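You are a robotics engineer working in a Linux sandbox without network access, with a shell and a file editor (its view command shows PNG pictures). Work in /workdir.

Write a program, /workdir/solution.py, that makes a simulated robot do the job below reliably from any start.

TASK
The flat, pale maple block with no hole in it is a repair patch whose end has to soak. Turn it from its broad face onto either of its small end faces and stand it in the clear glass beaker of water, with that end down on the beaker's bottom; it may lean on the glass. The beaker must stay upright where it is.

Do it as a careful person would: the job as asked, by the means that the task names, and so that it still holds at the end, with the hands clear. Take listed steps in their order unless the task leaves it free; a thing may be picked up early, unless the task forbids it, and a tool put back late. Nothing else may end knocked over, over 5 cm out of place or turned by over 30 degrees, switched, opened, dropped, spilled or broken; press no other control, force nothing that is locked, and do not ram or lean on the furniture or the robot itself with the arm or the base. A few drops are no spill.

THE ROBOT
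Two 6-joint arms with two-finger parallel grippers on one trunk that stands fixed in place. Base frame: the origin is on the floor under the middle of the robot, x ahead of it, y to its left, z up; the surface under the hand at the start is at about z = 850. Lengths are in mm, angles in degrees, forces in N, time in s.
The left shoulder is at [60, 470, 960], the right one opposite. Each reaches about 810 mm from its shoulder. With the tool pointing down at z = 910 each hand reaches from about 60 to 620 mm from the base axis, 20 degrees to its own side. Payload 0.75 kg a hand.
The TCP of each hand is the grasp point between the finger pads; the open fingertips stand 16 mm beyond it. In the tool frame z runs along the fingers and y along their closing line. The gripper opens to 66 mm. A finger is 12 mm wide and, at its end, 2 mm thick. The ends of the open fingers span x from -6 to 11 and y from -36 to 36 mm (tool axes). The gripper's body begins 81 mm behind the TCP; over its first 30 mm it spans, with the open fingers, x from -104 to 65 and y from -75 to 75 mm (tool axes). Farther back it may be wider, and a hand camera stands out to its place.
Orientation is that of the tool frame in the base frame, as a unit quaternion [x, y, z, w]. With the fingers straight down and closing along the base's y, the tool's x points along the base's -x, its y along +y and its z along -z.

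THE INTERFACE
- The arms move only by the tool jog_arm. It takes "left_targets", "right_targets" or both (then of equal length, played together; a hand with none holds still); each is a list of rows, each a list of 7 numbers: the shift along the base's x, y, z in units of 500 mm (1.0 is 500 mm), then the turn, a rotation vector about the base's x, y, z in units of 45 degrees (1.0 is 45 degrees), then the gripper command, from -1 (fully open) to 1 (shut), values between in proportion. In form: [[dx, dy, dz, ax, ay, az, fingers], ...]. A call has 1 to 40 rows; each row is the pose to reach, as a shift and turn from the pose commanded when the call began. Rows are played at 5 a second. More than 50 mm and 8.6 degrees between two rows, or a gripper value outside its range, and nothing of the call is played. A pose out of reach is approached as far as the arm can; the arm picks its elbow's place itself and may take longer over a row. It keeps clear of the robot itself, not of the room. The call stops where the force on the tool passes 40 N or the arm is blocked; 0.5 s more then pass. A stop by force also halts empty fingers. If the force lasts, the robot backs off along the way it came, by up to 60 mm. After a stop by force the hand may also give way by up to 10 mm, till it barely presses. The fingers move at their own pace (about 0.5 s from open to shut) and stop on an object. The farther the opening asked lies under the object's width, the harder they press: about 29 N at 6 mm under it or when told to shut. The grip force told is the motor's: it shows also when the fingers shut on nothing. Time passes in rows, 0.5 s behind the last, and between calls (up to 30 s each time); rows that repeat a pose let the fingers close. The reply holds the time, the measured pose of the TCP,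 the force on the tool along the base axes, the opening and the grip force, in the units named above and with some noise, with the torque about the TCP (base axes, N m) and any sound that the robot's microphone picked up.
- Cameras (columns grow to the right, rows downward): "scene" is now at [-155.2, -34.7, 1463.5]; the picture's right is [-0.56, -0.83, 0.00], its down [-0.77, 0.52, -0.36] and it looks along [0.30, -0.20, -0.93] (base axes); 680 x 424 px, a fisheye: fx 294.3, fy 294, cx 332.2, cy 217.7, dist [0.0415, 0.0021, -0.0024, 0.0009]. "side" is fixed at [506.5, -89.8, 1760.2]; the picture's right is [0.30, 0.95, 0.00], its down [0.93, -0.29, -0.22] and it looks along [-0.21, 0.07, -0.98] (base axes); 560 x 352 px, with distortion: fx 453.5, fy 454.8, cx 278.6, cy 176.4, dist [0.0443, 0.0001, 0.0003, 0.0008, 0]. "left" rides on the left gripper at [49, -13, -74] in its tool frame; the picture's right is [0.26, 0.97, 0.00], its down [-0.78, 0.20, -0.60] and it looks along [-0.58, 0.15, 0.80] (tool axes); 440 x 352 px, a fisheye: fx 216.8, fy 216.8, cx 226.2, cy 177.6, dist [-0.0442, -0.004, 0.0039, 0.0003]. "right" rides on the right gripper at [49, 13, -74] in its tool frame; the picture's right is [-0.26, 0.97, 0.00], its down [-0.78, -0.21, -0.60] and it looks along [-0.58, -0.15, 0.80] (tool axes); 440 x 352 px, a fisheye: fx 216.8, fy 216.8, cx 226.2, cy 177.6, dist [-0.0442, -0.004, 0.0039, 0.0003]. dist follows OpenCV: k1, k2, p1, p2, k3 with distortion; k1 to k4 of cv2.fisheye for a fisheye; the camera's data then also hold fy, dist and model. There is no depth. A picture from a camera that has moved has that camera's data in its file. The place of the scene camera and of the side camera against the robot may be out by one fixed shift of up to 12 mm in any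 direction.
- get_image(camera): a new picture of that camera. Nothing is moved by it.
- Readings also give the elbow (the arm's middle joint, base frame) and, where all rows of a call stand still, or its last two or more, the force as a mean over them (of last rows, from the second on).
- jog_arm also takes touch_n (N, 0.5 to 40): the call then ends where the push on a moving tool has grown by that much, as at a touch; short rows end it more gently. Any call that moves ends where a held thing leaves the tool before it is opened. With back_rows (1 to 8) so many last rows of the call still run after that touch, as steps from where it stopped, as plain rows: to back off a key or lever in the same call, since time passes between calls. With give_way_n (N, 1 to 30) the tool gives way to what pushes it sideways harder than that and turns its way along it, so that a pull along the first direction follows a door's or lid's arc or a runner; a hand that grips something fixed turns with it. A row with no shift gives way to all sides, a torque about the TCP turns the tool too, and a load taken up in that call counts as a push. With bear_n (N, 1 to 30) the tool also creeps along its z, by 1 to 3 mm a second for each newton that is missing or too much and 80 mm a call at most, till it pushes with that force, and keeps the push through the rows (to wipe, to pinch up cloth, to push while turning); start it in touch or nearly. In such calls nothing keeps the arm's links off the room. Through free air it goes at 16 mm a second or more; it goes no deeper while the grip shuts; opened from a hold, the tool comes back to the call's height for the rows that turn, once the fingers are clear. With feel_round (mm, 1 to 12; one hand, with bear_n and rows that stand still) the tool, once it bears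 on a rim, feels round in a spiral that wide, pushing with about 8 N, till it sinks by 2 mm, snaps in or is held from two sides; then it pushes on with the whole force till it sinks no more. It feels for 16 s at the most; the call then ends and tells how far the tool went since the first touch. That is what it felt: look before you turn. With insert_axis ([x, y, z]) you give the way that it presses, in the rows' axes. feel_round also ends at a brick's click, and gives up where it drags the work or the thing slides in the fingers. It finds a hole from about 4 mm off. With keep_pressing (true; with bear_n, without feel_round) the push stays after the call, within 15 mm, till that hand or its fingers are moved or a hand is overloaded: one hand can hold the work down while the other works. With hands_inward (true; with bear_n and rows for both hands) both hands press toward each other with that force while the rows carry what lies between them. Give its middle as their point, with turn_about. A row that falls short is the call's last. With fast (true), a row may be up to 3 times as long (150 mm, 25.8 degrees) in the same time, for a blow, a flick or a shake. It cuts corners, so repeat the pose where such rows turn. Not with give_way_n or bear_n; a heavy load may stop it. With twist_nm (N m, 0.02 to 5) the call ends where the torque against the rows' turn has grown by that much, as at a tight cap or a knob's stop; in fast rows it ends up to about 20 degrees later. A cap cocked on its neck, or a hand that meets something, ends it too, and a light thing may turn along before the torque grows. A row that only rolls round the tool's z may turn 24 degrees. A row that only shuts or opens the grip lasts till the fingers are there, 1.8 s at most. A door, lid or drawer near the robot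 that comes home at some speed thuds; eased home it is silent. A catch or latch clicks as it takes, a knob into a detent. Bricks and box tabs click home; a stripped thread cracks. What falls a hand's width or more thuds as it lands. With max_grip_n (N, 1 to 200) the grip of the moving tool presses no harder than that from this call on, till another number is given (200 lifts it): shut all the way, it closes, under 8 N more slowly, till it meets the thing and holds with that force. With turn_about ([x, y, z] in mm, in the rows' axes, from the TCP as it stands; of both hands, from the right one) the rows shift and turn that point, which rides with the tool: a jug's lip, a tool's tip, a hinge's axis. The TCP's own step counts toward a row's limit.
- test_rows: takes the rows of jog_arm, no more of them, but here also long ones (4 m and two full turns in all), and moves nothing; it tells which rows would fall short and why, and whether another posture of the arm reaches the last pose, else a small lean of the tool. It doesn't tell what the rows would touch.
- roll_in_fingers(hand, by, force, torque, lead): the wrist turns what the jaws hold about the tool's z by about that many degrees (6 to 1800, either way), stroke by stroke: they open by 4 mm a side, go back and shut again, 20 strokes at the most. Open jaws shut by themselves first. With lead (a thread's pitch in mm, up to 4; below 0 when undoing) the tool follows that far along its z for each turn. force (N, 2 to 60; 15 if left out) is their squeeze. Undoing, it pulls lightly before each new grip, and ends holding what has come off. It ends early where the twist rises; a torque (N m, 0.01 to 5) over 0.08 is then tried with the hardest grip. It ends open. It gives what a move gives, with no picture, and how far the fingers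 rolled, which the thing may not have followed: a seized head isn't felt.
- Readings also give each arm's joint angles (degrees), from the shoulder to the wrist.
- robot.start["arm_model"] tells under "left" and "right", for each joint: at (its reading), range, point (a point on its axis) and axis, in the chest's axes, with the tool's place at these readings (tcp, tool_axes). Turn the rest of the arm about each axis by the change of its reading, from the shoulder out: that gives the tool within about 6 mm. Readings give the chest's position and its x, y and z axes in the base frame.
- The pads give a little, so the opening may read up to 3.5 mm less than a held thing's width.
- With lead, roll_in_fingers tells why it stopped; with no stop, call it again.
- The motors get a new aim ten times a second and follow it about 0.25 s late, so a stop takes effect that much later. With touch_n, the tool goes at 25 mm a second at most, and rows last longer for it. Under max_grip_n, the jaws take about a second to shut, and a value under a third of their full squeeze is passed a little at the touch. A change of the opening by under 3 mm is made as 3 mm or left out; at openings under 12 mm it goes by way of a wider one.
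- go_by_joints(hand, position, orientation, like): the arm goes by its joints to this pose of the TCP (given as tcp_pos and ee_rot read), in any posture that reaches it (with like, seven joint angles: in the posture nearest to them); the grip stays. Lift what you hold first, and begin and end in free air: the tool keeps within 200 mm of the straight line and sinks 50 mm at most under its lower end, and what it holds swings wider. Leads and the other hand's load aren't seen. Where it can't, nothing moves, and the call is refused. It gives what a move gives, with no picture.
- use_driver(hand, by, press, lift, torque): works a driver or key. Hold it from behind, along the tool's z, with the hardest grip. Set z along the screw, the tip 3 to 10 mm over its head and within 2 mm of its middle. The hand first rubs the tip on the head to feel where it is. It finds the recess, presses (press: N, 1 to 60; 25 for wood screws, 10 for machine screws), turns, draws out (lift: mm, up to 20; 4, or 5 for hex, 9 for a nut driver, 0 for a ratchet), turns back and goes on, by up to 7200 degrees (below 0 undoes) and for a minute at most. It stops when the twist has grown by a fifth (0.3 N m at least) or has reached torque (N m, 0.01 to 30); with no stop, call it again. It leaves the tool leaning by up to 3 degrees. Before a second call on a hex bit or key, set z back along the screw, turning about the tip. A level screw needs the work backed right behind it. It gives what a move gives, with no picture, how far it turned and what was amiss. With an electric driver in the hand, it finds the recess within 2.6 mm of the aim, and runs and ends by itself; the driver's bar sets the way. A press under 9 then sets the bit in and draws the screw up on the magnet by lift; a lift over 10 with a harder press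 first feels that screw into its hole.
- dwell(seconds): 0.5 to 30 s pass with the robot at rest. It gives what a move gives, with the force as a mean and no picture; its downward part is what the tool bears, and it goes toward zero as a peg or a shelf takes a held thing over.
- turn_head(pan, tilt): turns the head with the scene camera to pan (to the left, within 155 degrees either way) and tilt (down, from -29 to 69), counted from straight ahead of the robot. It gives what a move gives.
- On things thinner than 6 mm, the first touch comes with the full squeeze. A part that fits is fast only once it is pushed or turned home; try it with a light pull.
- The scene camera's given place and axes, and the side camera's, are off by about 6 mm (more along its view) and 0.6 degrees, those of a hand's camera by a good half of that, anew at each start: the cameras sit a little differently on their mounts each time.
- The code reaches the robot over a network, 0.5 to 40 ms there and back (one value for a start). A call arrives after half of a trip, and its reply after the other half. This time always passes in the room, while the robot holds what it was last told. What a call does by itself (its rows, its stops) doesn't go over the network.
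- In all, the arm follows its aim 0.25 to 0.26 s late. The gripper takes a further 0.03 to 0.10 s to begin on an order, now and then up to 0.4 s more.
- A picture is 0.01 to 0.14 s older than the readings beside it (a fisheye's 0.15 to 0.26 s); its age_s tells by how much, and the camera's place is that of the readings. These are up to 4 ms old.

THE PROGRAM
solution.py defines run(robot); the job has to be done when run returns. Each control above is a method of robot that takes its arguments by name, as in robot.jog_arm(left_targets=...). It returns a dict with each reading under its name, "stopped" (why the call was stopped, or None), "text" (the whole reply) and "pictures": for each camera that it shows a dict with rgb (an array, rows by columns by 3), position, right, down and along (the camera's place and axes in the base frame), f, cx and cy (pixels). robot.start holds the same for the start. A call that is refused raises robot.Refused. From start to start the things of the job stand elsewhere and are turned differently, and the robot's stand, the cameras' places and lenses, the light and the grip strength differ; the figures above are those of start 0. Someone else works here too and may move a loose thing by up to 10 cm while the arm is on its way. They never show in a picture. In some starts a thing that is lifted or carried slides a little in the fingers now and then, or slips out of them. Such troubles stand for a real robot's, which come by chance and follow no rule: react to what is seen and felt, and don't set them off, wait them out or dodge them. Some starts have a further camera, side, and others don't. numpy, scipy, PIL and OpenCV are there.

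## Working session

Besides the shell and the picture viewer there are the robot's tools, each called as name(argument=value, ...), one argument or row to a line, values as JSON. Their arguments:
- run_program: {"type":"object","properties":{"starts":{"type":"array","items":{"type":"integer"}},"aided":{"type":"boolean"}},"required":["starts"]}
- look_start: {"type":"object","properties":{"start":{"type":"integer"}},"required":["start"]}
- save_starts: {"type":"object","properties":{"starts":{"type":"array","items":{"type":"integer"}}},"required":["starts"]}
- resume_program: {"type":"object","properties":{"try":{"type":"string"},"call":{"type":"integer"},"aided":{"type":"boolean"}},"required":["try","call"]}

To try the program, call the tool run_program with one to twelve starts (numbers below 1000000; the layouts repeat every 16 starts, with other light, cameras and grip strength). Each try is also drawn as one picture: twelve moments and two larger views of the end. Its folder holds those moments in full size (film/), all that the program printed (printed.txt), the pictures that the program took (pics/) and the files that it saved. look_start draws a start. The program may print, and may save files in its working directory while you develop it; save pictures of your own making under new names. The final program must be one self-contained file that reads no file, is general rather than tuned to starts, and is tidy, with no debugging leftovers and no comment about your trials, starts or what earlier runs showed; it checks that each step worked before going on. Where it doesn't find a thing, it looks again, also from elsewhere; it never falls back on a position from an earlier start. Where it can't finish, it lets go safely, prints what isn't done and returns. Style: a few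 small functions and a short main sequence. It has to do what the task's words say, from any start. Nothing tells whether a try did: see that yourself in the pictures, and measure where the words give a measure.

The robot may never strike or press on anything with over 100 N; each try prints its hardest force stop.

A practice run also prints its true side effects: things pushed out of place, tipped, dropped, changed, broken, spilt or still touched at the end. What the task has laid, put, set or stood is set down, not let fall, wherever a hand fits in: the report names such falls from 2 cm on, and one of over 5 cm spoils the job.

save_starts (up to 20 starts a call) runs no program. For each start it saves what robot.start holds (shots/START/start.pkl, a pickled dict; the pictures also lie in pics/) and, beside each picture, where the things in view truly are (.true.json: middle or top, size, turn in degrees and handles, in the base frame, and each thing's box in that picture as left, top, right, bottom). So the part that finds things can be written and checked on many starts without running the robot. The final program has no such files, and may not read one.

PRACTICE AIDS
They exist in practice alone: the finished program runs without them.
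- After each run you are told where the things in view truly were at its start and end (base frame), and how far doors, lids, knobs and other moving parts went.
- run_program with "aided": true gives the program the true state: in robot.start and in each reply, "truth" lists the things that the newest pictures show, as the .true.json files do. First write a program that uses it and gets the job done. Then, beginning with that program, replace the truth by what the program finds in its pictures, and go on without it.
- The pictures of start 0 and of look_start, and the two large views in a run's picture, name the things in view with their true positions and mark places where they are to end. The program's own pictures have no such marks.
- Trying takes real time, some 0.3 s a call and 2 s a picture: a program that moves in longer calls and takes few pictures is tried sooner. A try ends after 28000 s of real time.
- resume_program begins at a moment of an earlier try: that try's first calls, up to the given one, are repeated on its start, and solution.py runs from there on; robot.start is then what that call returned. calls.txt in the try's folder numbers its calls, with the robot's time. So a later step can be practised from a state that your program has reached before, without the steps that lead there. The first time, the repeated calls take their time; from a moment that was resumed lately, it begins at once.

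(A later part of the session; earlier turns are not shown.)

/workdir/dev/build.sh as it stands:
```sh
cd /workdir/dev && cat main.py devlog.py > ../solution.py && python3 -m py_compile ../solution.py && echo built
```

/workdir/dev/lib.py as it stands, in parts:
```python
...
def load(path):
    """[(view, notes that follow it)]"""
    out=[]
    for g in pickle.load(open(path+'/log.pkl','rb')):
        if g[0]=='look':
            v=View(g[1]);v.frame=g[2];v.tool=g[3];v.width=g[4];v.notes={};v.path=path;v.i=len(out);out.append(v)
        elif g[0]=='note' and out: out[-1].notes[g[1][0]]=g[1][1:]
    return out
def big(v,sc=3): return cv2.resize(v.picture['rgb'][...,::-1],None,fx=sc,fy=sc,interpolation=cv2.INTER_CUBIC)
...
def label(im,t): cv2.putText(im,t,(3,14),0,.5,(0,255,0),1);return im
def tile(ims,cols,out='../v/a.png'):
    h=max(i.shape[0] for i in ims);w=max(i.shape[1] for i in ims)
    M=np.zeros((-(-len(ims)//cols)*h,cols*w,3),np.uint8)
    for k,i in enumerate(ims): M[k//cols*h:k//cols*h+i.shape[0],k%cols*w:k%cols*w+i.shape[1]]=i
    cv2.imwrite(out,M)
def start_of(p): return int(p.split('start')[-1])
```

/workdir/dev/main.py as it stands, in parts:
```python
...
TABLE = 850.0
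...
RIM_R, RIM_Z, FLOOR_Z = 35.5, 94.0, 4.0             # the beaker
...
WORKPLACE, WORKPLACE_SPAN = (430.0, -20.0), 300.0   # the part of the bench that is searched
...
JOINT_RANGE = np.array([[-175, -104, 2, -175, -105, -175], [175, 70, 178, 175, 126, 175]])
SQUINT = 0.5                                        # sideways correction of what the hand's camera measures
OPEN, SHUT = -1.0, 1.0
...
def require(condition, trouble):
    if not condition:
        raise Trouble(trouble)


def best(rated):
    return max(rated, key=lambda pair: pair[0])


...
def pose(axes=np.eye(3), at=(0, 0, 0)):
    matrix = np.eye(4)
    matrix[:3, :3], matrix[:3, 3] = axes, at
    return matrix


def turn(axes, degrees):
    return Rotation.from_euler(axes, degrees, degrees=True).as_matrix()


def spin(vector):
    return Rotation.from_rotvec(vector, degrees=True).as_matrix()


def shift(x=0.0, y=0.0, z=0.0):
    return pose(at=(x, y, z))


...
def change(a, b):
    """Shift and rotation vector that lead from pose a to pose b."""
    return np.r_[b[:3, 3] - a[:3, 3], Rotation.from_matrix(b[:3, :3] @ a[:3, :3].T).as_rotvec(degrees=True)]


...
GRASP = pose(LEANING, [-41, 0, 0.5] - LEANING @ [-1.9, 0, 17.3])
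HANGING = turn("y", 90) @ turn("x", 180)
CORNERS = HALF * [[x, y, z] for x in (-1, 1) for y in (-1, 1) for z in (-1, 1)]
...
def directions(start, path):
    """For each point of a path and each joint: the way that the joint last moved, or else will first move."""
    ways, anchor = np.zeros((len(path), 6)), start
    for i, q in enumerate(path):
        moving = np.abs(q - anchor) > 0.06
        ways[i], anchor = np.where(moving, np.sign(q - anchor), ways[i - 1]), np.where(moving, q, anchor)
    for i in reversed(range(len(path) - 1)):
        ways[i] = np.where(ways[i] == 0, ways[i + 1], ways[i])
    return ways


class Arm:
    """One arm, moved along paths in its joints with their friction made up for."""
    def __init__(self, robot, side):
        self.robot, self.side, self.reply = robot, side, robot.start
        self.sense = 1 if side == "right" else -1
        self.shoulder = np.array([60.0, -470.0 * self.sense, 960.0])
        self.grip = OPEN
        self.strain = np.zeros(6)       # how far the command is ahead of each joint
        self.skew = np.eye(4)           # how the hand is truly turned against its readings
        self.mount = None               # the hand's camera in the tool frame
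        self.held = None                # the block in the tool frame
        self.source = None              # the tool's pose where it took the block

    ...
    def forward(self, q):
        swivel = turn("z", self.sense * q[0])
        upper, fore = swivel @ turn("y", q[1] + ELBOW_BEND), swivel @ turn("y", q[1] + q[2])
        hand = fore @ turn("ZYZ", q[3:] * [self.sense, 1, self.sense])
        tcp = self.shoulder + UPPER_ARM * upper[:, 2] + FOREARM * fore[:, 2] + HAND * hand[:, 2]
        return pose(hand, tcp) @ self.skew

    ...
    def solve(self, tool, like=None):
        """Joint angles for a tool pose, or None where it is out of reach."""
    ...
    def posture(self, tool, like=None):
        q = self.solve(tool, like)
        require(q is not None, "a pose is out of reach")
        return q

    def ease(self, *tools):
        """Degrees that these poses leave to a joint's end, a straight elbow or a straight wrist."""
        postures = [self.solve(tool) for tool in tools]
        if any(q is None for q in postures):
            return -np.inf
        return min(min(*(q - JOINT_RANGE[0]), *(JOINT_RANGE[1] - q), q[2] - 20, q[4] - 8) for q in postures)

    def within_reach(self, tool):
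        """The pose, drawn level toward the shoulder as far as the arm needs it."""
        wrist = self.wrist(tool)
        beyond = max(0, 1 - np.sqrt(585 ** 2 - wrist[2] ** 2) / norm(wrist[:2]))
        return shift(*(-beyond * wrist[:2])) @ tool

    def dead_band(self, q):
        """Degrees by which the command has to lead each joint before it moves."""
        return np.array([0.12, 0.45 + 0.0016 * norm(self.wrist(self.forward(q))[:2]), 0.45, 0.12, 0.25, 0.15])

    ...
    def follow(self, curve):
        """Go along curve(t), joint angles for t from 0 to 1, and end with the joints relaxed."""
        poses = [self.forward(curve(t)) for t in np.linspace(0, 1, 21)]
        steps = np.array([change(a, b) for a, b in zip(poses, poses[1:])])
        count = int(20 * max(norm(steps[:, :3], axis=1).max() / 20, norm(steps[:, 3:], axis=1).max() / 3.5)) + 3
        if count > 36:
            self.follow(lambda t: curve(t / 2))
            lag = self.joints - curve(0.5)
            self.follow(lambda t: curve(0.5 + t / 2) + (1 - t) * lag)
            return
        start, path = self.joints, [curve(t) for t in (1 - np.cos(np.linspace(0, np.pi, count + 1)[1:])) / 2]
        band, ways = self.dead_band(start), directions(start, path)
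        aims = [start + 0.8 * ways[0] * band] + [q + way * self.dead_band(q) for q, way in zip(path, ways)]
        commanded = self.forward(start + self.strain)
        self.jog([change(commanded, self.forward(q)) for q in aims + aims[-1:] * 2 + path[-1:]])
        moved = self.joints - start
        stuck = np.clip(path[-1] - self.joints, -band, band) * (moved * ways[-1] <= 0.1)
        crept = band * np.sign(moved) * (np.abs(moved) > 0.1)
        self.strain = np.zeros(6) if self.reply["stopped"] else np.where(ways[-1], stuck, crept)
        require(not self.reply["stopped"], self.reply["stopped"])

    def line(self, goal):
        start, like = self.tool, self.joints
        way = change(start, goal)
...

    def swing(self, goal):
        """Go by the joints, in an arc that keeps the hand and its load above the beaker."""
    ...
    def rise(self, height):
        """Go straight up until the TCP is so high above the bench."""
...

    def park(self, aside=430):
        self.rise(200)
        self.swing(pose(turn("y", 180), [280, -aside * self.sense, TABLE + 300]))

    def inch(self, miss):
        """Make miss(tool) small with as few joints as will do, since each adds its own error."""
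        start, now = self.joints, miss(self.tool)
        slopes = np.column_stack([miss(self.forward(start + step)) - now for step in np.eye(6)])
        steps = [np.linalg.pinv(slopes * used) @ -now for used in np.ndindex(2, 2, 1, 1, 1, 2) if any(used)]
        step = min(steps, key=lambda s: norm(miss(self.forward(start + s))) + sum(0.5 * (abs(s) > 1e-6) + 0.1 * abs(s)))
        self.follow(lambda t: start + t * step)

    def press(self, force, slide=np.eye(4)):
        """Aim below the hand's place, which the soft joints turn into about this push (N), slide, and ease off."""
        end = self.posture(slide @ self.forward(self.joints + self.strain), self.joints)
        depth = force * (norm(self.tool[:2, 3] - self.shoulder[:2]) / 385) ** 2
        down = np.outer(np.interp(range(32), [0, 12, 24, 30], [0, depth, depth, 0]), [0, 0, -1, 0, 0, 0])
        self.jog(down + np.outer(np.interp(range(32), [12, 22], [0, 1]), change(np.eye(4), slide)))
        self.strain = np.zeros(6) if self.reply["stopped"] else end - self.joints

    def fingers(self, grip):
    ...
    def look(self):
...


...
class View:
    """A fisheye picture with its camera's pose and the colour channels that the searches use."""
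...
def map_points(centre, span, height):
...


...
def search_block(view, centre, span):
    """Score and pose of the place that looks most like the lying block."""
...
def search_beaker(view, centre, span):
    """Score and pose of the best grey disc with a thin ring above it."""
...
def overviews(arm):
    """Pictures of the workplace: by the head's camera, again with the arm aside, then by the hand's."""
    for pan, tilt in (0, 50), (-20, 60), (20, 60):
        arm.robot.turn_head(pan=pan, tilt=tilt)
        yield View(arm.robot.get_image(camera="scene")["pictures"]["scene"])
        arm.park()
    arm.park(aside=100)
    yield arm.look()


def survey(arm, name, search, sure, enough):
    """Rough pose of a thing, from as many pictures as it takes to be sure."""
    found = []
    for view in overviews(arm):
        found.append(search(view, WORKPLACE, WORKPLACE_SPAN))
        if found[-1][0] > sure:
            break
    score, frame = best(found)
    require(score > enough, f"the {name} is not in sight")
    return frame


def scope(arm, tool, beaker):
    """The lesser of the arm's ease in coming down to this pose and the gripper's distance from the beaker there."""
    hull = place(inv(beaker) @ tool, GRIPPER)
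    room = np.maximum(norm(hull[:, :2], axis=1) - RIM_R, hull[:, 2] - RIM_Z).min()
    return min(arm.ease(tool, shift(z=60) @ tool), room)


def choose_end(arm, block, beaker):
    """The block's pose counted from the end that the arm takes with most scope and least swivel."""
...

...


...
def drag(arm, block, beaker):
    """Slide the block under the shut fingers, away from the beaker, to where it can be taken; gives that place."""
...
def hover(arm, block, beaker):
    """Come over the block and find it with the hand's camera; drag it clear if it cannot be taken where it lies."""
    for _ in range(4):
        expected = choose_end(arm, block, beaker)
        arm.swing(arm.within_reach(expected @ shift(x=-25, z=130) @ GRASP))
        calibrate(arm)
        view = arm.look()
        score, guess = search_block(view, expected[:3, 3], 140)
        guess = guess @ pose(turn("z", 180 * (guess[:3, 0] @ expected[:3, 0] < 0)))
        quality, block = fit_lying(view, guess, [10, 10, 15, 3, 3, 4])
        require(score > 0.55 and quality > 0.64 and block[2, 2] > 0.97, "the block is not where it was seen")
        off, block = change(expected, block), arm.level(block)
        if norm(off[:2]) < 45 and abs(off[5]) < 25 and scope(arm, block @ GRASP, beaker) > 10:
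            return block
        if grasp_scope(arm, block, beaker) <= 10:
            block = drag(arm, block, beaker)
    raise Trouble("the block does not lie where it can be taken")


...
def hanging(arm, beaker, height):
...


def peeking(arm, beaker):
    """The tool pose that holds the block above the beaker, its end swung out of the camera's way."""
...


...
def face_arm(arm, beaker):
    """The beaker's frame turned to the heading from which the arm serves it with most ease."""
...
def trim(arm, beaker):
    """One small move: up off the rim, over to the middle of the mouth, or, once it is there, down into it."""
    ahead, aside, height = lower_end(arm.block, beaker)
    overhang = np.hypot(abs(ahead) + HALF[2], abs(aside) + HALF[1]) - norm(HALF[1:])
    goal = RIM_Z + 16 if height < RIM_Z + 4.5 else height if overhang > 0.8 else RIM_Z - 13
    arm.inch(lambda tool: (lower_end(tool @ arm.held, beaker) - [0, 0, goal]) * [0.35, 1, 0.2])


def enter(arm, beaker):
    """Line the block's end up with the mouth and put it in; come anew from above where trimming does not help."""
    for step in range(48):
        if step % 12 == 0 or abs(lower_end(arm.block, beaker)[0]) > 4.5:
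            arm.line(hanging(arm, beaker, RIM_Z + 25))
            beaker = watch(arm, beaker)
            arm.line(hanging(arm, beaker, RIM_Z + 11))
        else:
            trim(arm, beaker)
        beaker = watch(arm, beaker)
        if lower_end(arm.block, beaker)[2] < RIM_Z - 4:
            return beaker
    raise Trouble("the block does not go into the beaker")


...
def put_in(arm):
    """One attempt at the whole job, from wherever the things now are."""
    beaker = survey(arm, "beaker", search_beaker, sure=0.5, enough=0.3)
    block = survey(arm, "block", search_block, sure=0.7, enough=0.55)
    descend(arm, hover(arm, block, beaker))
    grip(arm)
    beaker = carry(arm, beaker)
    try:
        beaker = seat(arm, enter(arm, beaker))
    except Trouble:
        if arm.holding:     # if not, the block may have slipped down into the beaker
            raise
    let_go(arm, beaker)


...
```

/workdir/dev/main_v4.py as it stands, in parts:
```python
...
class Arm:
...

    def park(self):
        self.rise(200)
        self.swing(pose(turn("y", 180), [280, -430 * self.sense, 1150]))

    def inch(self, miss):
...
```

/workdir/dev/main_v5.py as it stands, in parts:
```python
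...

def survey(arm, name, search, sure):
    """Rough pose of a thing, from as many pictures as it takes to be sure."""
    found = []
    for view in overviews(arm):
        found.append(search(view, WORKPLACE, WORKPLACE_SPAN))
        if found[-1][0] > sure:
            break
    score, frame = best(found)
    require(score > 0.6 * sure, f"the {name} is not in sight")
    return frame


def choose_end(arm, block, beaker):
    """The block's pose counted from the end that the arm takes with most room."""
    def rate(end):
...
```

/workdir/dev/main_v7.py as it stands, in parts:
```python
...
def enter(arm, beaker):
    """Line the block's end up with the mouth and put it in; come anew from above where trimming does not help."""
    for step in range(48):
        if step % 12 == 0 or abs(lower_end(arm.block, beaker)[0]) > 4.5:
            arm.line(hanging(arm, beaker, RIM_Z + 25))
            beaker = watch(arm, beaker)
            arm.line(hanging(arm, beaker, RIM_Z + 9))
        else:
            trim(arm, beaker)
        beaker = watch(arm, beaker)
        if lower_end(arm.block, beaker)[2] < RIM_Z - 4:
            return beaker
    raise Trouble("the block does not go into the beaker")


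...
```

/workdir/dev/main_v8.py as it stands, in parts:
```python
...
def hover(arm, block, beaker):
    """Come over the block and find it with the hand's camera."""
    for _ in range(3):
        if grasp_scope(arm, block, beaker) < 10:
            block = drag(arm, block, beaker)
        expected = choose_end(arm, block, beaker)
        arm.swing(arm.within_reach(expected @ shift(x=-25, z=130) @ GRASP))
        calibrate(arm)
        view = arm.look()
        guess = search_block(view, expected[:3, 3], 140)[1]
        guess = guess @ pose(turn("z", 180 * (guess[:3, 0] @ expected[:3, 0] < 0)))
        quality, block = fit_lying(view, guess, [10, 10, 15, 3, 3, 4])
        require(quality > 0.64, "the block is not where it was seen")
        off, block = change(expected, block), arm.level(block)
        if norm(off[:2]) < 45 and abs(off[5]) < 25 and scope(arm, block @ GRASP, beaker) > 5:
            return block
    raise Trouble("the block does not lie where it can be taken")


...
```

```bash
cd /workdir/dev; grep -E "trouble|result|gap|standing" ../runs/032_start165/notes.txt | cut -c1-150; grep -E "^held|^insert" ../runs/032_start165/notes.txt | tail -4 | cut -c1-80; python3 - <<'E'
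s=open('main.py').read()
def rep(old,new):
    global s
    assert s.count(old)==1,old
    s=s.replace(old,new)
a=s.index('        moved = self.joints - start\n');b=s.index('        require(not self.reply["stopped"]')
s=s[:a]+'        self.strain = np.zeros(6)\n'+s[b:]
rep('''        band, ways = self.dead_band(start), directions(start, path)
        aims = [start + 0.8 * ways[0] * band] + [q + way * self.dead_band(q) for q, way in zip(path, ways)]
''','''        ways = directions(start, path)
        aims = [q + way * self.dead_band(q) for q, way in zip([start, *path], [0.8 * ways[0], *ways])]
''')
rep('''    def inch(self, miss):
        """Make miss(tool) small with as few joints as will do, since each adds its own error."""''','''    def inch(self, miss, may_land):
        """Make miss(tool) small with as few joints as will do, since each adds its own error."""''')
rep('''        self.follow(lambda t: start + t * step)
''','''        self.follow(lambda t: start + t * step)
        if may_land:
            self.strain = start + step - self.joints
''')
rep('''        end = self.posture(slide @ self.forward(self.joints + self.strain), self.joints)
''','')
rep('''        self.strain = np.zeros(6) if self.reply["stopped"] else end - self.joints
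''','')
rep('''        self.strain = np.zeros(6)       # how far the command is ahead of each joint''','''        self.strain = np.zeros(6)       # how far the command is ahead of joints that something holds back''')
rep('goal = RIM_Z + 16 if height < RIM_Z + 4.5 else height if overhang > 0.8 else RIM_Z - 13','goal = RIM_Z + 10 if height < RIM_Z + 4.5 else height if overhang > 1.3 else RIM_Z - 13')
rep('''- [0, 0, goal]) * [0.35, 1, 0.2])''','''- [0, 0, goal]) * [0.35, 1, 0.2], may_land=goal < RIM_Z)''')
rep('arm.line(hanging(arm, beaker, RIM_Z + 11))','arm.line(hanging(arm, beaker, RIM_Z + 9))')
rep('SQUINT = 0.5 ','SQUINT = 0.3 ')
rep('''        score, guess = search_block(view, expected[:3, 3], 140)
''','''        guess = search_block(view, expected[:3, 3], 140)[1]
''')
rep('score > 0.55 and quality > 0.64','quality > 0.64')
open('main.py','w').write(s)
E
sh build.sh; export OMP_NUM_THREADS=1; cat > t66.py <<'E'
from lib import *
np.set_printoptions(precision=0,suppress=True,linewidth=190)
arm=Arm(type('R',(),{'start':{'right_ee_rot':[0,1,0,0],'right_tcp_pos':[280,-430,1150]}}),'right')
out=[]
for s,block,beaker in pickle.load(open('bad.pkl','rb')):
    e=choose_end(arm,block,beaker);h=e@shift(x=-25,z=130)@GRASP;w=arm.within_reach(h)
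    out.append((arm.ease(w),norm((w-h)[:3,3]),(e[:2,0]@(e[:2,3]-arm.shoulder[:2]))/norm(e[:2,3]-arm.shoulder[:2])*10))
out=np.array(out);print(np.sort(out[:,0]));print(np.sort(out[:,1]))
E
python3 t66.py
```

```text
trouble stopped in row 9 (right hand): the held thing left the tool; the commanded pose is now the measured one 27.60 [ 360.9  -91.2 1007.5]
result A 3
result B 2
result C 3
trouble stopped in row 7 (right hand): the held thing left the tool; the commanded pose is now the measured one 146.60 [ 448.8   91.7 1033.5]
standing 0.82
gap -1.91
held 0.88 [11.8 -0.3 -0.  -0.1 -1.7  0.1]
insert 0.66 [ -0.8   0.4 109.6] [-0.9  0.5] [ 0.2 -0.4] [449.3 108.  939.2] [7.3
held 0.81 [11.8 -0.3 -0.1 -0.2 -1.7 -0.1]
insert 0.69 [  0.    0.3 100.8] [0.1 0.3] [ 0.2 -0.4] [448.7 108.5 939.5] [4.2, 
built
[21. 21. 21. 21. 21. 21. 21. 21. 21. 21. 21. 21. 21. 21. 21. 21. 21. 21. 21. 21. 21. 21. 21. 21. 21. 21. 23. 23. 24. 24. 31. 32. 33. 34. 35. 35. 35. 35. 37. 37. 37. 38. 38. 38. 39. 39. 39.
 39. 40. 40. 40. 41. 41. 41. 41. 42. 42. 42. 42. 43. 44. 44. 45. 45. 45. 46. 46. 46. 46. 47. 49. 49. 50. 50. 50. 51. 51. 51. 51. 51. 51. 52. 52. 53. 53. 53. 53. 54. 54. 54. 56.]
[ 0.  0.  0.  0.  0.  0.  0.  0.  0.  0.  0.  0.  0.  0.  0.  0.  0.  0.  0.  0.  0.  0.  0.  0.  0.  0.  0.  0.  0.  0.  0.  0.  0.  0.  0.  0.  0.  0.  0.  0.  0.  0.  0.  0.  0.  0.  0.
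  0.  0.  0.  0.  0.  0.  0.  0.  0.  0.  0.  0.  0.  0.  0.  0.  0.  0. 25. 26. 26. 26. 30. 30. 34. 35. 42. 48. 50. 50. 51. 51. 54. 54. 55. 56. 58. 59. 63. 65. 66. 67. 77. 78.]
```

resume_program(
  try="027_start166",
  call=15,
)

```text
start 166: the program ran to its end; ended at 320 s after 131 calls; force stops 0; side effects: none; picture: runs/033_start166/film.png
truly, at the start (base frame, mm): maple repair patch middle [530.0, -62.0, 856.0], turned 30.0 degrees; lab beaker middle [349.0, -8.0, 897.0], turned 21.0 degrees
truly, at the end (base frame, mm): maple repair patch middle [351.0, -7.0, 909.0], turned 109.0 degrees; lab beaker middle [349.0, -7.0, 897.0], turned 23.0 degrees
Trouble: a move was refused (row 6 steps farther than a row can; nothing moved).
Trouble: a move was refused (row 6 steps farther than a row can; nothing moved).
Trouble: a move was refused (row 5 steps farther than a row can; nothing moved).
Trouble: a move was refused (row 6 steps farther than a row can; nothing moved).
Trouble: a move was refused (row 6 steps farther than a row can; nothing moved).
Trouble: a move was refused (row 5 steps farther than a row can; nothing moved).
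The block stands in the beaker.
```

run_program(
  starts=[206,207,208,209,210,211,212,213,215,216,220,230],
)

```text
start 206: the program ran to its end; ended at 86 s after 48 calls; force stops 0; side effects: none; picture: runs/034_start206/film.png
truly, at the start (base frame, mm): maple repair patch middle [370.0, -193.0, 856.0], turned 166.0 degrees; lab beaker middle [382.0, 64.0, 897.0], turned 19.0 degrees
truly, at the end (base frame, mm): maple repair patch middle [383.0, 65.0, 909.0], turned -71.0 degrees; lab beaker middle [381.0, 64.0, 897.0], turned 20.0 degrees
The block stands in the beaker.

start 207: the program ran to its end; ended at 111 s after 62 calls; force stops 0; side effects: none; picture: runs/034_start207/film.png
truly, at the start (base frame, mm): maple repair patch middle [266.0, -105.0, 856.0], turned -105.0 degrees; lab beaker middle [372.0, 132.0, 897.0], turned -122.0 degrees
truly, at the end (base frame, mm): maple repair patch middle [374.0, 130.0, 909.0], turned 52.0 degrees; lab beaker middle [374.0, 130.0, 897.0], turned -129.0 degrees
The block stands in the beaker.

start 208: the program ran to its end; ended at 104 s after 60 calls; force stops 0; side effects: none; picture: runs/034_start208/film.png
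truly, at the start (base frame, mm): maple repair patch middle [368.0, -114.0, 856.0], turned -30.0 degrees; lab beaker middle [530.0, -28.0, 897.0], turned 76.0 degrees
truly, at the end (base frame, mm): maple repair patch middle [528.0, -25.0, 909.0], turned -98.0 degrees; lab beaker middle [527.0, -28.0, 897.0], turned 74.0 degrees
The block stands in the beaker.

start 209: the program ran to its end; ended at 182 s after 96 calls; force stops 0; side effects: none; picture: runs/034_start209/film.png
truly, at the start (base frame, mm): maple repair patch middle [395.0, -110.0, 856.0], turned 84.0 degrees; lab beaker middle [376.0, 80.0, 897.0], turned 74.0 degrees
truly, at the end (base frame, mm): maple repair patch middle [376.0, 83.0, 909.0], turned 71.0 degrees; lab beaker middle [374.0, 81.0, 897.0], turned 69.0 degrees
Trouble: stopped in row 6 (right hand): the held thing left the tool; the commanded pose is now the measured one.
Trouble: stopped in row 9 (right hand): the held thing left the tool; the commanded pose is now the measured one.
The block stands in the beaker.

start 210: the program ran to its end; ended at 335 s after 150 calls; force stops 0; side effects: none; picture: runs/034_start210/film.png
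truly, at the start (base frame, mm): maple repair patch middle [323.0, -94.0, 856.0], turned 178.0 degrees; lab beaker middle [425.0, 91.0, 897.0], turned 70.0 degrees
truly, at the end (base frame, mm): maple repair patch middle [422.0, 96.0, 909.0], turned -131.0 degrees; lab beaker middle [422.0, 94.0, 897.0], turned 73.0 degrees
Trouble: the block has moved.
Trouble: the beaker is not where it was seen.
Trouble: the beaker is not where it was seen.
The block stands in the beaker.

start 211: the program ran to its end; ended at 141 s after 82 calls; force stops 0; side effects: none; picture: runs/034_start211/film.png
truly, at the start (base frame, mm): maple repair patch middle [414.0, -118.0, 856.0], turned -42.0 degrees; lab beaker middle [446.0, 165.0, 897.0], turned -77.0 degrees
truly, at the end (base frame, mm): maple repair patch middle [444.0, 161.0, 909.0], turned 77.0 degrees; lab beaker middle [445.0, 164.0, 897.0], turned -80.0 degrees
Trouble: the block has moved.
The block stands in the beaker.

start 212: the program ran to its end; ended at 82 s after 44 calls; force stops 0; side effects: none; picture: runs/034_start212/film.png
truly, at the start (base frame, mm): maple repair patch middle [433.0, -62.0, 856.0], turned -157.0 degrees; lab beaker middle [308.0, 73.0, 897.0], turned 177.0 degrees
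truly, at the end (base frame, mm): maple repair patch middle [304.0, 71.0, 909.0], turned 98.0 degrees; lab beaker middle [306.0, 71.0, 897.0], turned 179.0 degrees
The block stands in the beaker.

start 213: the program ran to its end; ended at 196 s after 99 calls; force stops 0; side effects: none; picture: runs/034_start213/film.png
truly, at the start (base frame, mm): maple repair patch middle [384.0, -139.0, 856.0], turned 120.0 degrees; lab beaker middle [450.0, 106.0, 897.0], turned -141.0 degrees
truly, at the end (base frame, mm): maple repair patch middle [451.0, 107.0, 909.0], turned 18.0 degrees; lab beaker middle [451.0, 107.0, 897.0], turned -142.0 degrees
Trouble: the block has moved.
Trouble: stopped in row 9 (right hand): the held thing left the tool; the commanded pose is now the measured one.
Trouble: stopped in row 8 (right hand): the held thing left the tool; the commanded pose is now the measured one.
The block stands in the beaker.

start 215: the program ran to its end; ended at 84 s after 44 calls; force stops 0; side effects: none; picture: runs/034_start215/film.png
truly, at the start (base frame, mm): maple repair patch middle [511.0, -171.0, 856.0], turned -135.0 degrees; lab beaker middle [328.0, 22.0, 897.0], turned 136.0 degrees
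truly, at the end (base frame, mm): maple repair patch middle [327.0, 23.0, 909.0], turned 108.0 degrees; lab beaker middle [328.0, 21.0, 897.0], turned 137.0 degrees
The block stands in the beaker.

start 216: the program ran to its end; ended at 84 s after 44 calls; force stops 0; side effects: none; picture: runs/034_start216/film.png
truly, at the start (base frame, mm): maple repair patch middle [386.0, -119.0, 856.0], turned 28.0 degrees; lab beaker middle [423.0, 125.0, 897.0], turned -125.0 degrees
truly, at the end (base frame, mm): maple repair patch middle [422.0, 123.0, 909.0], turned 79.0 degrees; lab beaker middle [423.0, 126.0, 897.0], turned -121.0 degrees
The block stands in the beaker.

start 220: the program ran to its end; ended at 83 s after 44 calls; force stops 0; side effects: none; picture: runs/034_start220/film.png
truly, at the start (base frame, mm): maple repair patch middle [353.0, -69.0, 856.0], turned 174.0 degrees; lab beaker middle [493.0, 127.0, 897.0], turned 28.0 degrees
truly, at the end (base frame, mm): maple repair patch middle [495.0, 130.0, 909.0], turned -140.0 degrees; lab beaker middle [493.0, 128.0, 897.0], turned 29.0 degrees
The block stands in the beaker.

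start 230: the program ran to its end; ended at 109 s after 58 calls; force stops 0; side effects: none; picture: runs/034_start230/film.png
truly, at the start (base frame, mm): maple repair patch middle [530.0, -62.0, 856.0], turned 30.0 degrees; lab beaker middle [349.0, -8.0, 897.0], turned 21.0 degrees
truly, at the end (base frame, mm): maple repair patch middle [349.0, -7.0, 909.0], turned -74.0 degrees; lab beaker middle [348.0, -8.0, 897.0], turned 22.0 degrees
Trouble: the block has moved.
The block stands in the beaker.
```

```bash
cd /workdir/dev; grep -v look ../runs/033_start166/notes.txt | head -16 | cut -c1-140; sed -n 1,22p ../runs/033_start166/calls.txt | tr '\n' ';' | cut -c1-600; echo; echo; grep -E "search_beaker|peek|trouble|^held" ../runs/034_start210/notes.txt | head -20 | cut -c1-120; grep -B3 "^peek" ../runs/034_start210/notes.txt | grep look
```

```text
search_beaker 0.88 [354.   4.]
search_block 0.86 [480.7  16.2]
fingers 0.65 [ 1.8 -1.8  0.5  0.1 -0.  -0.1]
search_block 0.97 [475.    4.7]
hover 0 0.83 [473.6   7.7 857.1   2.   -1.8  26.1]
trouble a move was refused (row 6 steps farther than a row can; nothing moved) 50.00 [ 473.    -7.3 1011. ]
search_beaker 0.89 [354.   6.]
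search_block 0.86 [481.7  14.5]
fingers 0.65 [ 0. -0. -0.  0. -0. -0.]
search_block 0.94 [475.2   4.8]
hover 0 0.80 [474.    7.2 856.8   2.3  -1.7  26.3]
trouble a move was refused (row 6 steps farther than a row can; nothing moved) 79.80 [ 475.1   -8.4 1014.9]
search_beaker 0.88 [354.   6.]
search_block 0.86 [481.9  13.9]
fingers 0.63 [ 0.  -0.  -0.1  0.  -0.   0. ]
search_block 0.89 [474.6   6.1]
1 6.2 s jog_arm;2 7.3 s turn_head;3 7.4 s get_image;4 8.5 s turn_head;5 8.5 s get_image;6 13.2 s jog_arm;7 13.2 s get_image;8 13.3 s get_image;9 16.1 s jog_arm;10 16.1 s get_image;11 18.3 s jog_arm;12 18.3 s get_image;13 20.0 s jog_arm;14 23.3 s jog_arm;15 30.1 s jog_arm;16 32.0 s jog_arm;17 33.0 s turn_head;18 33.1 s get_image;19 34.1 s turn_head;20 34.2 s get_image;21 41.9 s jog_arm;22 41.9 s get_image;


search_beaker 0.33 [430.  88.]
search_beaker 0.40 [434.  86.]
search_beaker 0.40 [428.  90.]
search_beaker 0.44 [282. -82.]
trouble the block has moved 43.70 [371.4 -94.7 931.1]
search_beaker 0.34 [430.  88.]
search_beaker 0.38 [436.  90.]
search_beaker 0.36 [428.  88.]
search_beaker 0.38 [ 268. -152.]
held 0.83 [-0.5 -0.1 -1.   0.1  0.8  0. ]
search_beaker 0.21 [358. -48.]
peek 0 0.05 [355.3 -47.9 846.9   0.1  -0.5   6.8]
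trouble the beaker is not where it was seen 118.30 [ 254.6 -153.5 1088.4]
search_beaker 0.33 [432.  90.]
search_beaker 0.35 [430.  84.]
search_beaker 0.38 [428.  90.]
search_beaker 0.40 [ 268. -154.]
held 0.89 [-2.2 -0.2 -0.4  0.2  0.8  0.2]
search_beaker 0.23 [358. -48.]
peek 0 0.06 [357.3 -50.2 840.4   0.    0.6   6.6]
  [look 11 t=118.3 w=59.0]
  [look 19 t=209.9 w=59.0]
  [look 27 t=292.5 w=58.8]
```

```bash
cd /workdir/dev; export OMP_NUM_THREADS=1; ls ../runs/034_start210/pics | head -14 | tr '\n' ' '; cat > t67.py <<'E'
from lib import *
L=pickle.load(open('../runs/033_start166/log.pkl','rb'))
jogs=[]
for g in L:
    if g[0]=='jog' and g[1]=='right': jogs.append(g[2])
    if g[0]=='note' and g[1][0]=='trouble': break
for j in jogs: print(j['clock'],j['right_tcp_pos'],j['right_joint angles'],j['right_width'])
import json
fs=sorted(glob.glob('../runs/034_start210/pics/*'))
vs=load('../runs/034_start210')
ims=[big(vs[0],1)]
sc=[f for f in fs if f.endswith('scene.png')]
ims.append(cv2.imread(sc[1]))
tile(ims,2)
E
python3 t67.py; grep -h -m1 "^search_beaker" ../runs/0{25,27,28,30,31,34}_*/notes.txt | awk '{print $2}' | sort -n | tr '\n' ' '
```

```text
000_left.json 000_left.png 000_right.json 000_right.png 000_scene.json 000_scene.png 000_side.json 000_side.png 004_scene.json 004_scene.png 008_scene.json 008_scene.png 011_scene.json 011_scene.png 41.9 [415.7, -20.0, 988.3] [54.9, 32.0, 0.0, 59.5, -10.0, 70.1, 26.8] 66.0
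47.9 [473.0, -7.2, 1010.8] [39.6, 42.9, 0.0, 40.5, 28.8, 76.1, -52.2] 66.0
50.0 [473.0, -7.3, 1011.0] [39.6, 42.8, 0.0, 40.5, 28.8, 76.1, -52.2] 0.0
0.33 0.40 0.41 0.43 0.45 0.53 0.57 0.59 0.61 0.61 0.62 0.62 0.63 0.66 0.66 0.66 0.66 0.67 0.68 0.68 0.69 0.70 0.72 0.72 0.73 0.74 0.75 0.75 0.76 0.76 0.77 0.77 0.79 0.79 0.80 0.81 0.81 0.81 0.81 0.81 0.82 0.82 0.83 0.83 0.84 0.84 0.84 0.85 0.85 0.85 0.85 0.85 0.86 0.86 0.86 0.86 0.86 0.87 0.87 0.90 
```

View /workdir/v/a.png

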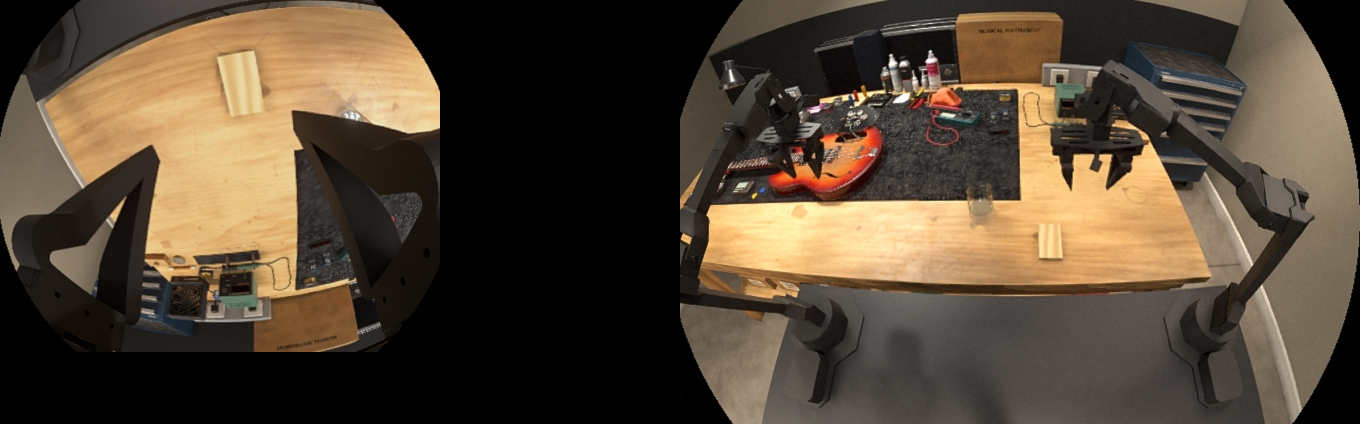

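```bash
cd /workdir/dev; export OMP_NUM_THREADS=1; cp main.py main_v9.py; cat > t68.py <<'E'
exec(open(__import__('sys').argv[1]).read())
import pickle
# ideal robot: checks row sizes only
class Refused(Exception): pass
class Fake:
    Refused=Refused
    def __init__(s): s.worst=np.zeros(2);s.n=0;s.bad=0
    def set(s,T,arm):
        q=arm.solve(T) if not hasattr(s,'q') else arm.solve(T,s.q)
        if q is None: q=s.q
        s.q=q;s.T=T
        s.start={'right_ee_rot':Rotation.from_matrix(T[:3,:3]).as_quat(),'right_tcp_pos':T[:3,3],'right_joint angles':np.insert(q,2,0),'right_width':66,'stopped':None};return s.start
    def jog_arm(s,right_targets):
        r=np.array(right_targets);assert len(r)<=40
        P=[s.T]+[pose(spin(x[3:6]*45)@s.T[:3,:3],s.T[:3,3]+x[:3]*500) for x in r]
        d=np.array([change(a,b) for a,b in zip(P,P[1:])]);w=np.array([norm(d[:,:3],axis=1).max(),norm(d[:,3:],axis=1).max()])
        s.worst=np.maximum(s.worst,w);s.n+=1;s.bad+=w[0]>50 or w[1]>8.6
        return s.set(P[-1],s.arm)
f=Fake();f.start=None;arm=Arm(f,'right');f.arm=arm
for s,block,beaker in pickle.load(open('bad.pkl','rb'))[::2]:
    arm.reply=f.set(pose(turn('y',180),[280,-430,1150]),arm);arm.held=inv(GRASP)
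    try:
        arm.swing(arm.within_reach(choose_end(arm,block,beaker)@shift(x=-25,z=130)@GRASP))
        b=choose_end(arm,drag(arm,block,beaker),beaker)
        arm.swing(arm.within_reach(b@shift(x=-25,z=130)@GRASP));arm.line(b@shift(z=60)@GRASP);arm.line(b@GRASP);arm.rise(170)
        k=face_arm(arm,beaker);arm.swing(peeking(arm,k));arm.line(hanging(arm,k,119));arm.line(hanging(arm,k,5));arm.park();arm.park(100)
    except Trouble as t: print(t,end='; ')
print(f.n,f.bad,f.worst)
E
python3 t68.py main.py
python3 - <<'E'
s=open('main.py').read()
def rep(old,new):
    global s
    assert s.count(old)==1,old
    s=s.replace(old,new)
rep('''        ways[i] = np.where(ways[i] == 0, ways[i + 1], ways[i])
    return ways
''','''        ways[i] = np.where(ways[i] == 0, ways[i + 1], ways[i])
    return cv2.blur(ways, (1, 3), borderType=cv2.BORDER_REPLICATE)      # a reversal takes three rows
''')
rep('''    def park(self, aside=430):
        self.rise(200)
        self.swing(pose(turn("y", 180), [280, -aside * self.sense, TABLE + 300]))
''','''    def park(self):
        self.rise(200)
        self.swing(pose(turn("y", 180), [280, -430 * self.sense, TABLE + 300]))
''')
rep('''    arm.park(aside=100)
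''','''    arm.swing(LOOKOUT)
''')
rep('''HANGING = turn(''','''LOOKOUT = pose(turn("ZY", [45, 180 - 20]), [320, -100, TABLE + 300])
HANGING = turn(''')
a=s.index('def survey');b=s.index('def scope')
s=s[:a]+'''def survey(arm, name, search, sure):
    """Rough pose of a thing, from the first picture that is sure of it, or else from those that agree."""
    found = []
    for view in overviews(arm):
        score, frame = search(view, WORKPLACE, WORKPLACE_SPAN)
        if score > sure:
            return frame
        found.append((score, frame))
    score, frame = best((sum(s for s, other in found if norm((other - one)[:2, 3]) < 30), one) for _, one in found)
    require(score > sure, f"the {name} is not in sight")
    return frame


'''+s[b:]
rep('sure=0.5, enough=0.3','sure=0.5');rep('sure=0.7, enough=0.55','sure=0.7')
open('main.py','w').write(s)
E
sed -i 's/;arm.park(100)/;arm.swing(LOOKOUT)/' t68.py; python3 t68.py main.py; sh build.sh; python3 - <<'E'
from lib import *
arm=Arm(type('R',(),{'start':None}),'right');print(arm.solve(LOOKOUT),arm.ease(LOOKOUT))
E
```

```text
the block is out of reach; the block is out of reach; the block is out of reach; the block is out of reach; 808 8 [55.83931166  6.57417262]
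the block is out of reach; the block is out of reach; the block is out of reach; the block is out of reach; 808 0 [33.18339441  5.38893682]
built
[56.7  7.4 65.5 -4.  87.5 11.1] 38.50399609957121
```

```bash
cd /workdir/dev; cat > hook3.py <<'E'

def run(robot):
    arm=Arm(robot,'right');Arm(robot,'left').park();arm.park();arm.swing(LOOKOUT);v=arm.look()
    for f in search_block,search_beaker:
        s,T=f(v,WORKPLACE,WORKPLACE_SPAN);print(round(s,2),T[:2,3].round(),end=' ')
    cv2.imwrite('lookout.png',v.picture['rgb'][...,::-1])
E
cat main.py hook3.py > ../solution.py
```

```text
(no output)
```

run_program(
  starts=[210,40,160,163,166,167,172,175],
)

```text
start 210: the program ran to its end; ended at 18 s after 4 calls; force stops 0; side effects: none; picture: runs/035_start210/film.png
truly, at the start (base frame, mm): maple repair patch middle [323.0, -94.0, 856.0], turned 178.0 degrees; lab beaker middle [425.0, 91.0, 897.0], turned 70.0 degrees
truly, at the end (base frame, mm): maple repair patch middle [323.0, -94.0, 856.0], turned 178.0 degrees; lab beaker middle [425.0, 91.0, 897.0], turned 70.0 degrees
0.75 [313. -85.] 0.59 [420.  96.]

start 40: the program ran to its end; ended at 18 s after 4 calls; force stops 0; side effects: none; picture: runs/035_start40/film.png
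truly, at the start (base frame, mm): maple repair patch middle [386.0, -119.0, 856.0], turned 28.0 degrees; lab beaker middle [423.0, 125.0, 897.0], turned -125.0 degrees
truly, at the end (base frame, mm): maple repair patch middle [386.0, -119.0, 856.0], turned 28.0 degrees; lab beaker middle [423.0, 125.0, 897.0], turned -125.0 degrees
1.0 [ 393. -132.] 0.62 [414.  92.]

start 160: the program ran to its end; ended at 18 s after 4 calls; force stops 0; side effects: none; picture: runs/035_start160/film.png
truly, at the start (base frame, mm): maple repair patch middle [368.0, -114.0, 856.0], turned -30.0 degrees; lab beaker middle [530.0, -28.0, 897.0], turned 76.0 degrees
truly, at the end (base frame, mm): maple repair patch middle [368.0, -114.0, 856.0], turned -30.0 degrees; lab beaker middle [530.0, -28.0, 897.0], turned 76.0 degrees
1.06 [ 364. -123.] 0.59 [522. -32.]

start 163: the program ran to its end; ended at 17 s after 4 calls; force stops 0; side effects: none; picture: runs/035_start163/film.png
truly, at the start (base frame, mm): maple repair patch middle [414.0, -118.0, 856.0], turned -42.0 degrees; lab beaker middle [446.0, 165.0, 897.0], turned -77.0 degrees
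truly, at the end (base frame, mm): maple repair patch middle [414.0, -118.0, 856.0], turned -42.0 degrees; lab beaker middle [446.0, 165.0, 897.0], turned -77.0 degrees
1.01 [ 410. -134.] 0.33 [ 386. -114.]

start 166: the program ran to its end; ended at 18 s after 4 calls; force stops 0; side effects: none; picture: runs/035_start166/film.png
truly, at the start (base frame, mm): maple repair patch middle [530.0, -62.0, 856.0], turned 30.0 degrees; lab beaker middle [349.0, -8.0, 897.0], turned 21.0 degrees
truly, at the end (base frame, mm): maple repair patch middle [530.0, -62.0, 856.0], turned 30.0 degrees; lab beaker middle [349.0, -8.0, 897.0], turned 21.0 degrees
0.93 [533. -80.] 0.77 [356.  -4.]

start 167: the program ran to its end; ended at 18 s after 4 calls; force stops 0; side effects: none; picture: runs/035_start167/film.png
truly, at the start (base frame, mm): maple repair patch middle [511.0, -171.0, 856.0], turned -135.0 degrees; lab beaker middle [328.0, 22.0, 897.0], turned 136.0 degrees
truly, at the end (base frame, mm): maple repair patch middle [511.0, -171.0, 856.0], turned -135.0 degrees; lab beaker middle [328.0, 22.0, 897.0], turned 136.0 degrees
0.91 [ 533. -187.] 0.94 [332.   0.]

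start 172: the program ran to its end; ended at 17 s after 4 calls; force stops 0; side effects: none; picture: runs/035_start172/film.png
truly, at the start (base frame, mm): maple repair patch middle [353.0, -69.0, 856.0], turned 174.0 degrees; lab beaker middle [493.0, 127.0, 897.0], turned 28.0 degrees
truly, at the end (base frame, mm): maple repair patch middle [353.0, -69.0, 856.0], turned 174.0 degrees; lab beaker middle [493.0, 127.0, 897.0], turned 28.0 degrees
0.98 [348. -89.] 0.87 [476. 100.]

start 175: the program ran to its end; ended at 18 s after 4 calls; force stops 0; side effects: none; picture: runs/035_start175/film.png
truly, at the start (base frame, mm): maple repair patch middle [266.0, -105.0, 856.0], turned -105.0 degrees; lab beaker middle [372.0, 132.0, 897.0], turned -122.0 degrees
truly, at the end (base frame, mm): maple repair patch middle [266.0, -105.0, 856.0], turned -105.0 degrees; lab beaker middle [372.0, 132.0, 897.0], turned -122.0 degrees
0.44 [254. 283.] 0.59 [378.  86.]
```

```bash
cd /workdir/dev; sh build.sh; python3 - <<'E'
from lib import *
ps=sorted(glob.glob('../runs/035_*/lookout.png'))
tile([label(cv2.resize(cv2.imread(p),None,fx=.7,fy=.7),p.split('start')[1][:3]) for p in ps],4)
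E
```

```text
built
```

View /workdir/v/a.png

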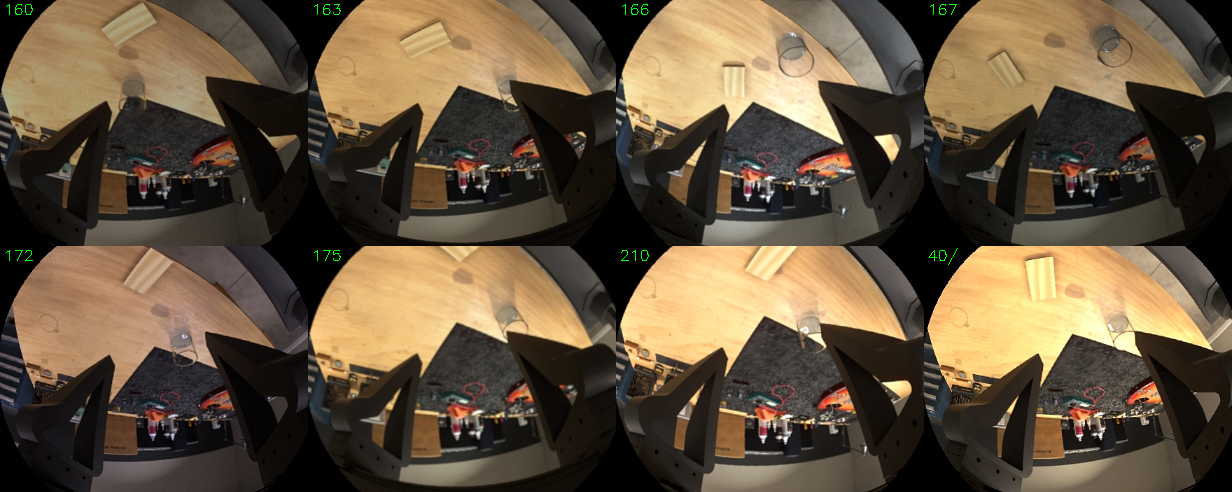

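```bash
cd /workdir/dev; export OMP_NUM_THREADS=1; cat > t69.py <<'E'
from lib import *
import json
TR={}
for s in range(16):
    th={t['name'][:3]:t for t in json.load(open(f'../shots/{s}/pics/000_scene.true.json'))['things']}
    TR[s]=np.array(th['lab']['centre'][:2]),np.array(th['map']['centre'][:2])
keep={}
_bc=best_cell
def best_cell(score,border): keep['s']=score;return _bc(score,border)
import lib;lib.best_cell=best_cell
pts=map_points(WORKPLACE,WORKPLACE_SPAN+40,0)[20:-20,20:-20,:2]
out=[]
for p in sorted(sum([glob.glob(f'../runs/0{r}_*') for r in (15,16,20,25,27,28,30,31,34)],[])):
    fs=sorted(f for f in glob.glob(p+'/pics/*_scene.png') if '000_' not in f)
    if not fs: continue
    j=json.load(open(fs[0][:-3]+'json'));j['rgb']=cv2.imread(fs[0])[...,::-1];v=View(j)
    search_beaker(v,WORKPLACE,WORKPLACE_SPAN);S=keep['s'][20:-20,20:-20]
    d=norm(pts-TR[start_of(p)%16][0],axis=-1)
    F=np.where(d>60,S,0);out.append((start_of(p),S[d<30].max(),F.max(),*pts[np.unravel_index(F.argmax(),F.shape)]))
out=np.array(out);np.set_printoptions(precision=2)
print(len(out));print(out[np.argsort(out[:,1])[:10]]);print(out[np.argsort(-out[:,2])[:6]])
E
python3 t69.py
```

```text
108
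[[ 210.      0.33    0.25  698.    254.  ]
 [  18.      0.4     0.26  268.    -90.  ]
 [ 194.      0.4     0.26  272.    -96.  ]
 [ 178.      0.41    0.27  286.    -92.  ]
 [ 130.      0.41    0.25  276.    -92.  ]
 [  34.      0.43    0.29  284.    -72.  ]
 [ 162.      0.43    0.26  286.    -88.  ]
 [ 188.      0.45    0.34  322.    -72.  ]
 [ 147.      0.5     0.32  622.   -180.  ]
 [  85.      0.5     0.23  134.    -68.  ]]
[[ 185.      0.76    0.37  528.    122.  ]
 [  32.      0.64    0.37  228.   -280.  ]
 [ 173.      0.85    0.37  216.   -264.  ]
 [ 182.      0.85    0.36  662.   -260.  ]
 [  29.      0.85    0.35  202.   -252.  ]
 [  28.      0.62    0.35  304.    -68.  ]]
```

```bash
cd /workdir/dev; sed -i 's/search_beaker, sure=0.5/search_beaker, sure=0.4/' main.py; grep -n "sure=" main.py; sh build.sh
```

```text
760:    beaker = survey(arm, "beaker", search_beaker, sure=0.4)
761:    block = survey(arm, "block", search_block, sure=0.7)
built
```

resume_program(
  try="027_start166",
  call=15,
)

```text
start 166: the program ran to its end; ended at 143 s after 55 calls; force stops 0; side effects: none; picture: runs/036_start166/film.png
truly, at the start (base frame, mm): maple repair patch middle [530.0, -62.0, 856.0], turned 30.0 degrees; lab beaker middle [349.0, -8.0, 897.0], turned 21.0 degrees
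truly, at the end (base frame, mm): maple repair patch middle [350.0, -7.0, 909.0], turned 109.0 degrees; lab beaker middle [349.0, -8.0, 897.0], turned 22.0 degrees
The block stands in the beaker.
```

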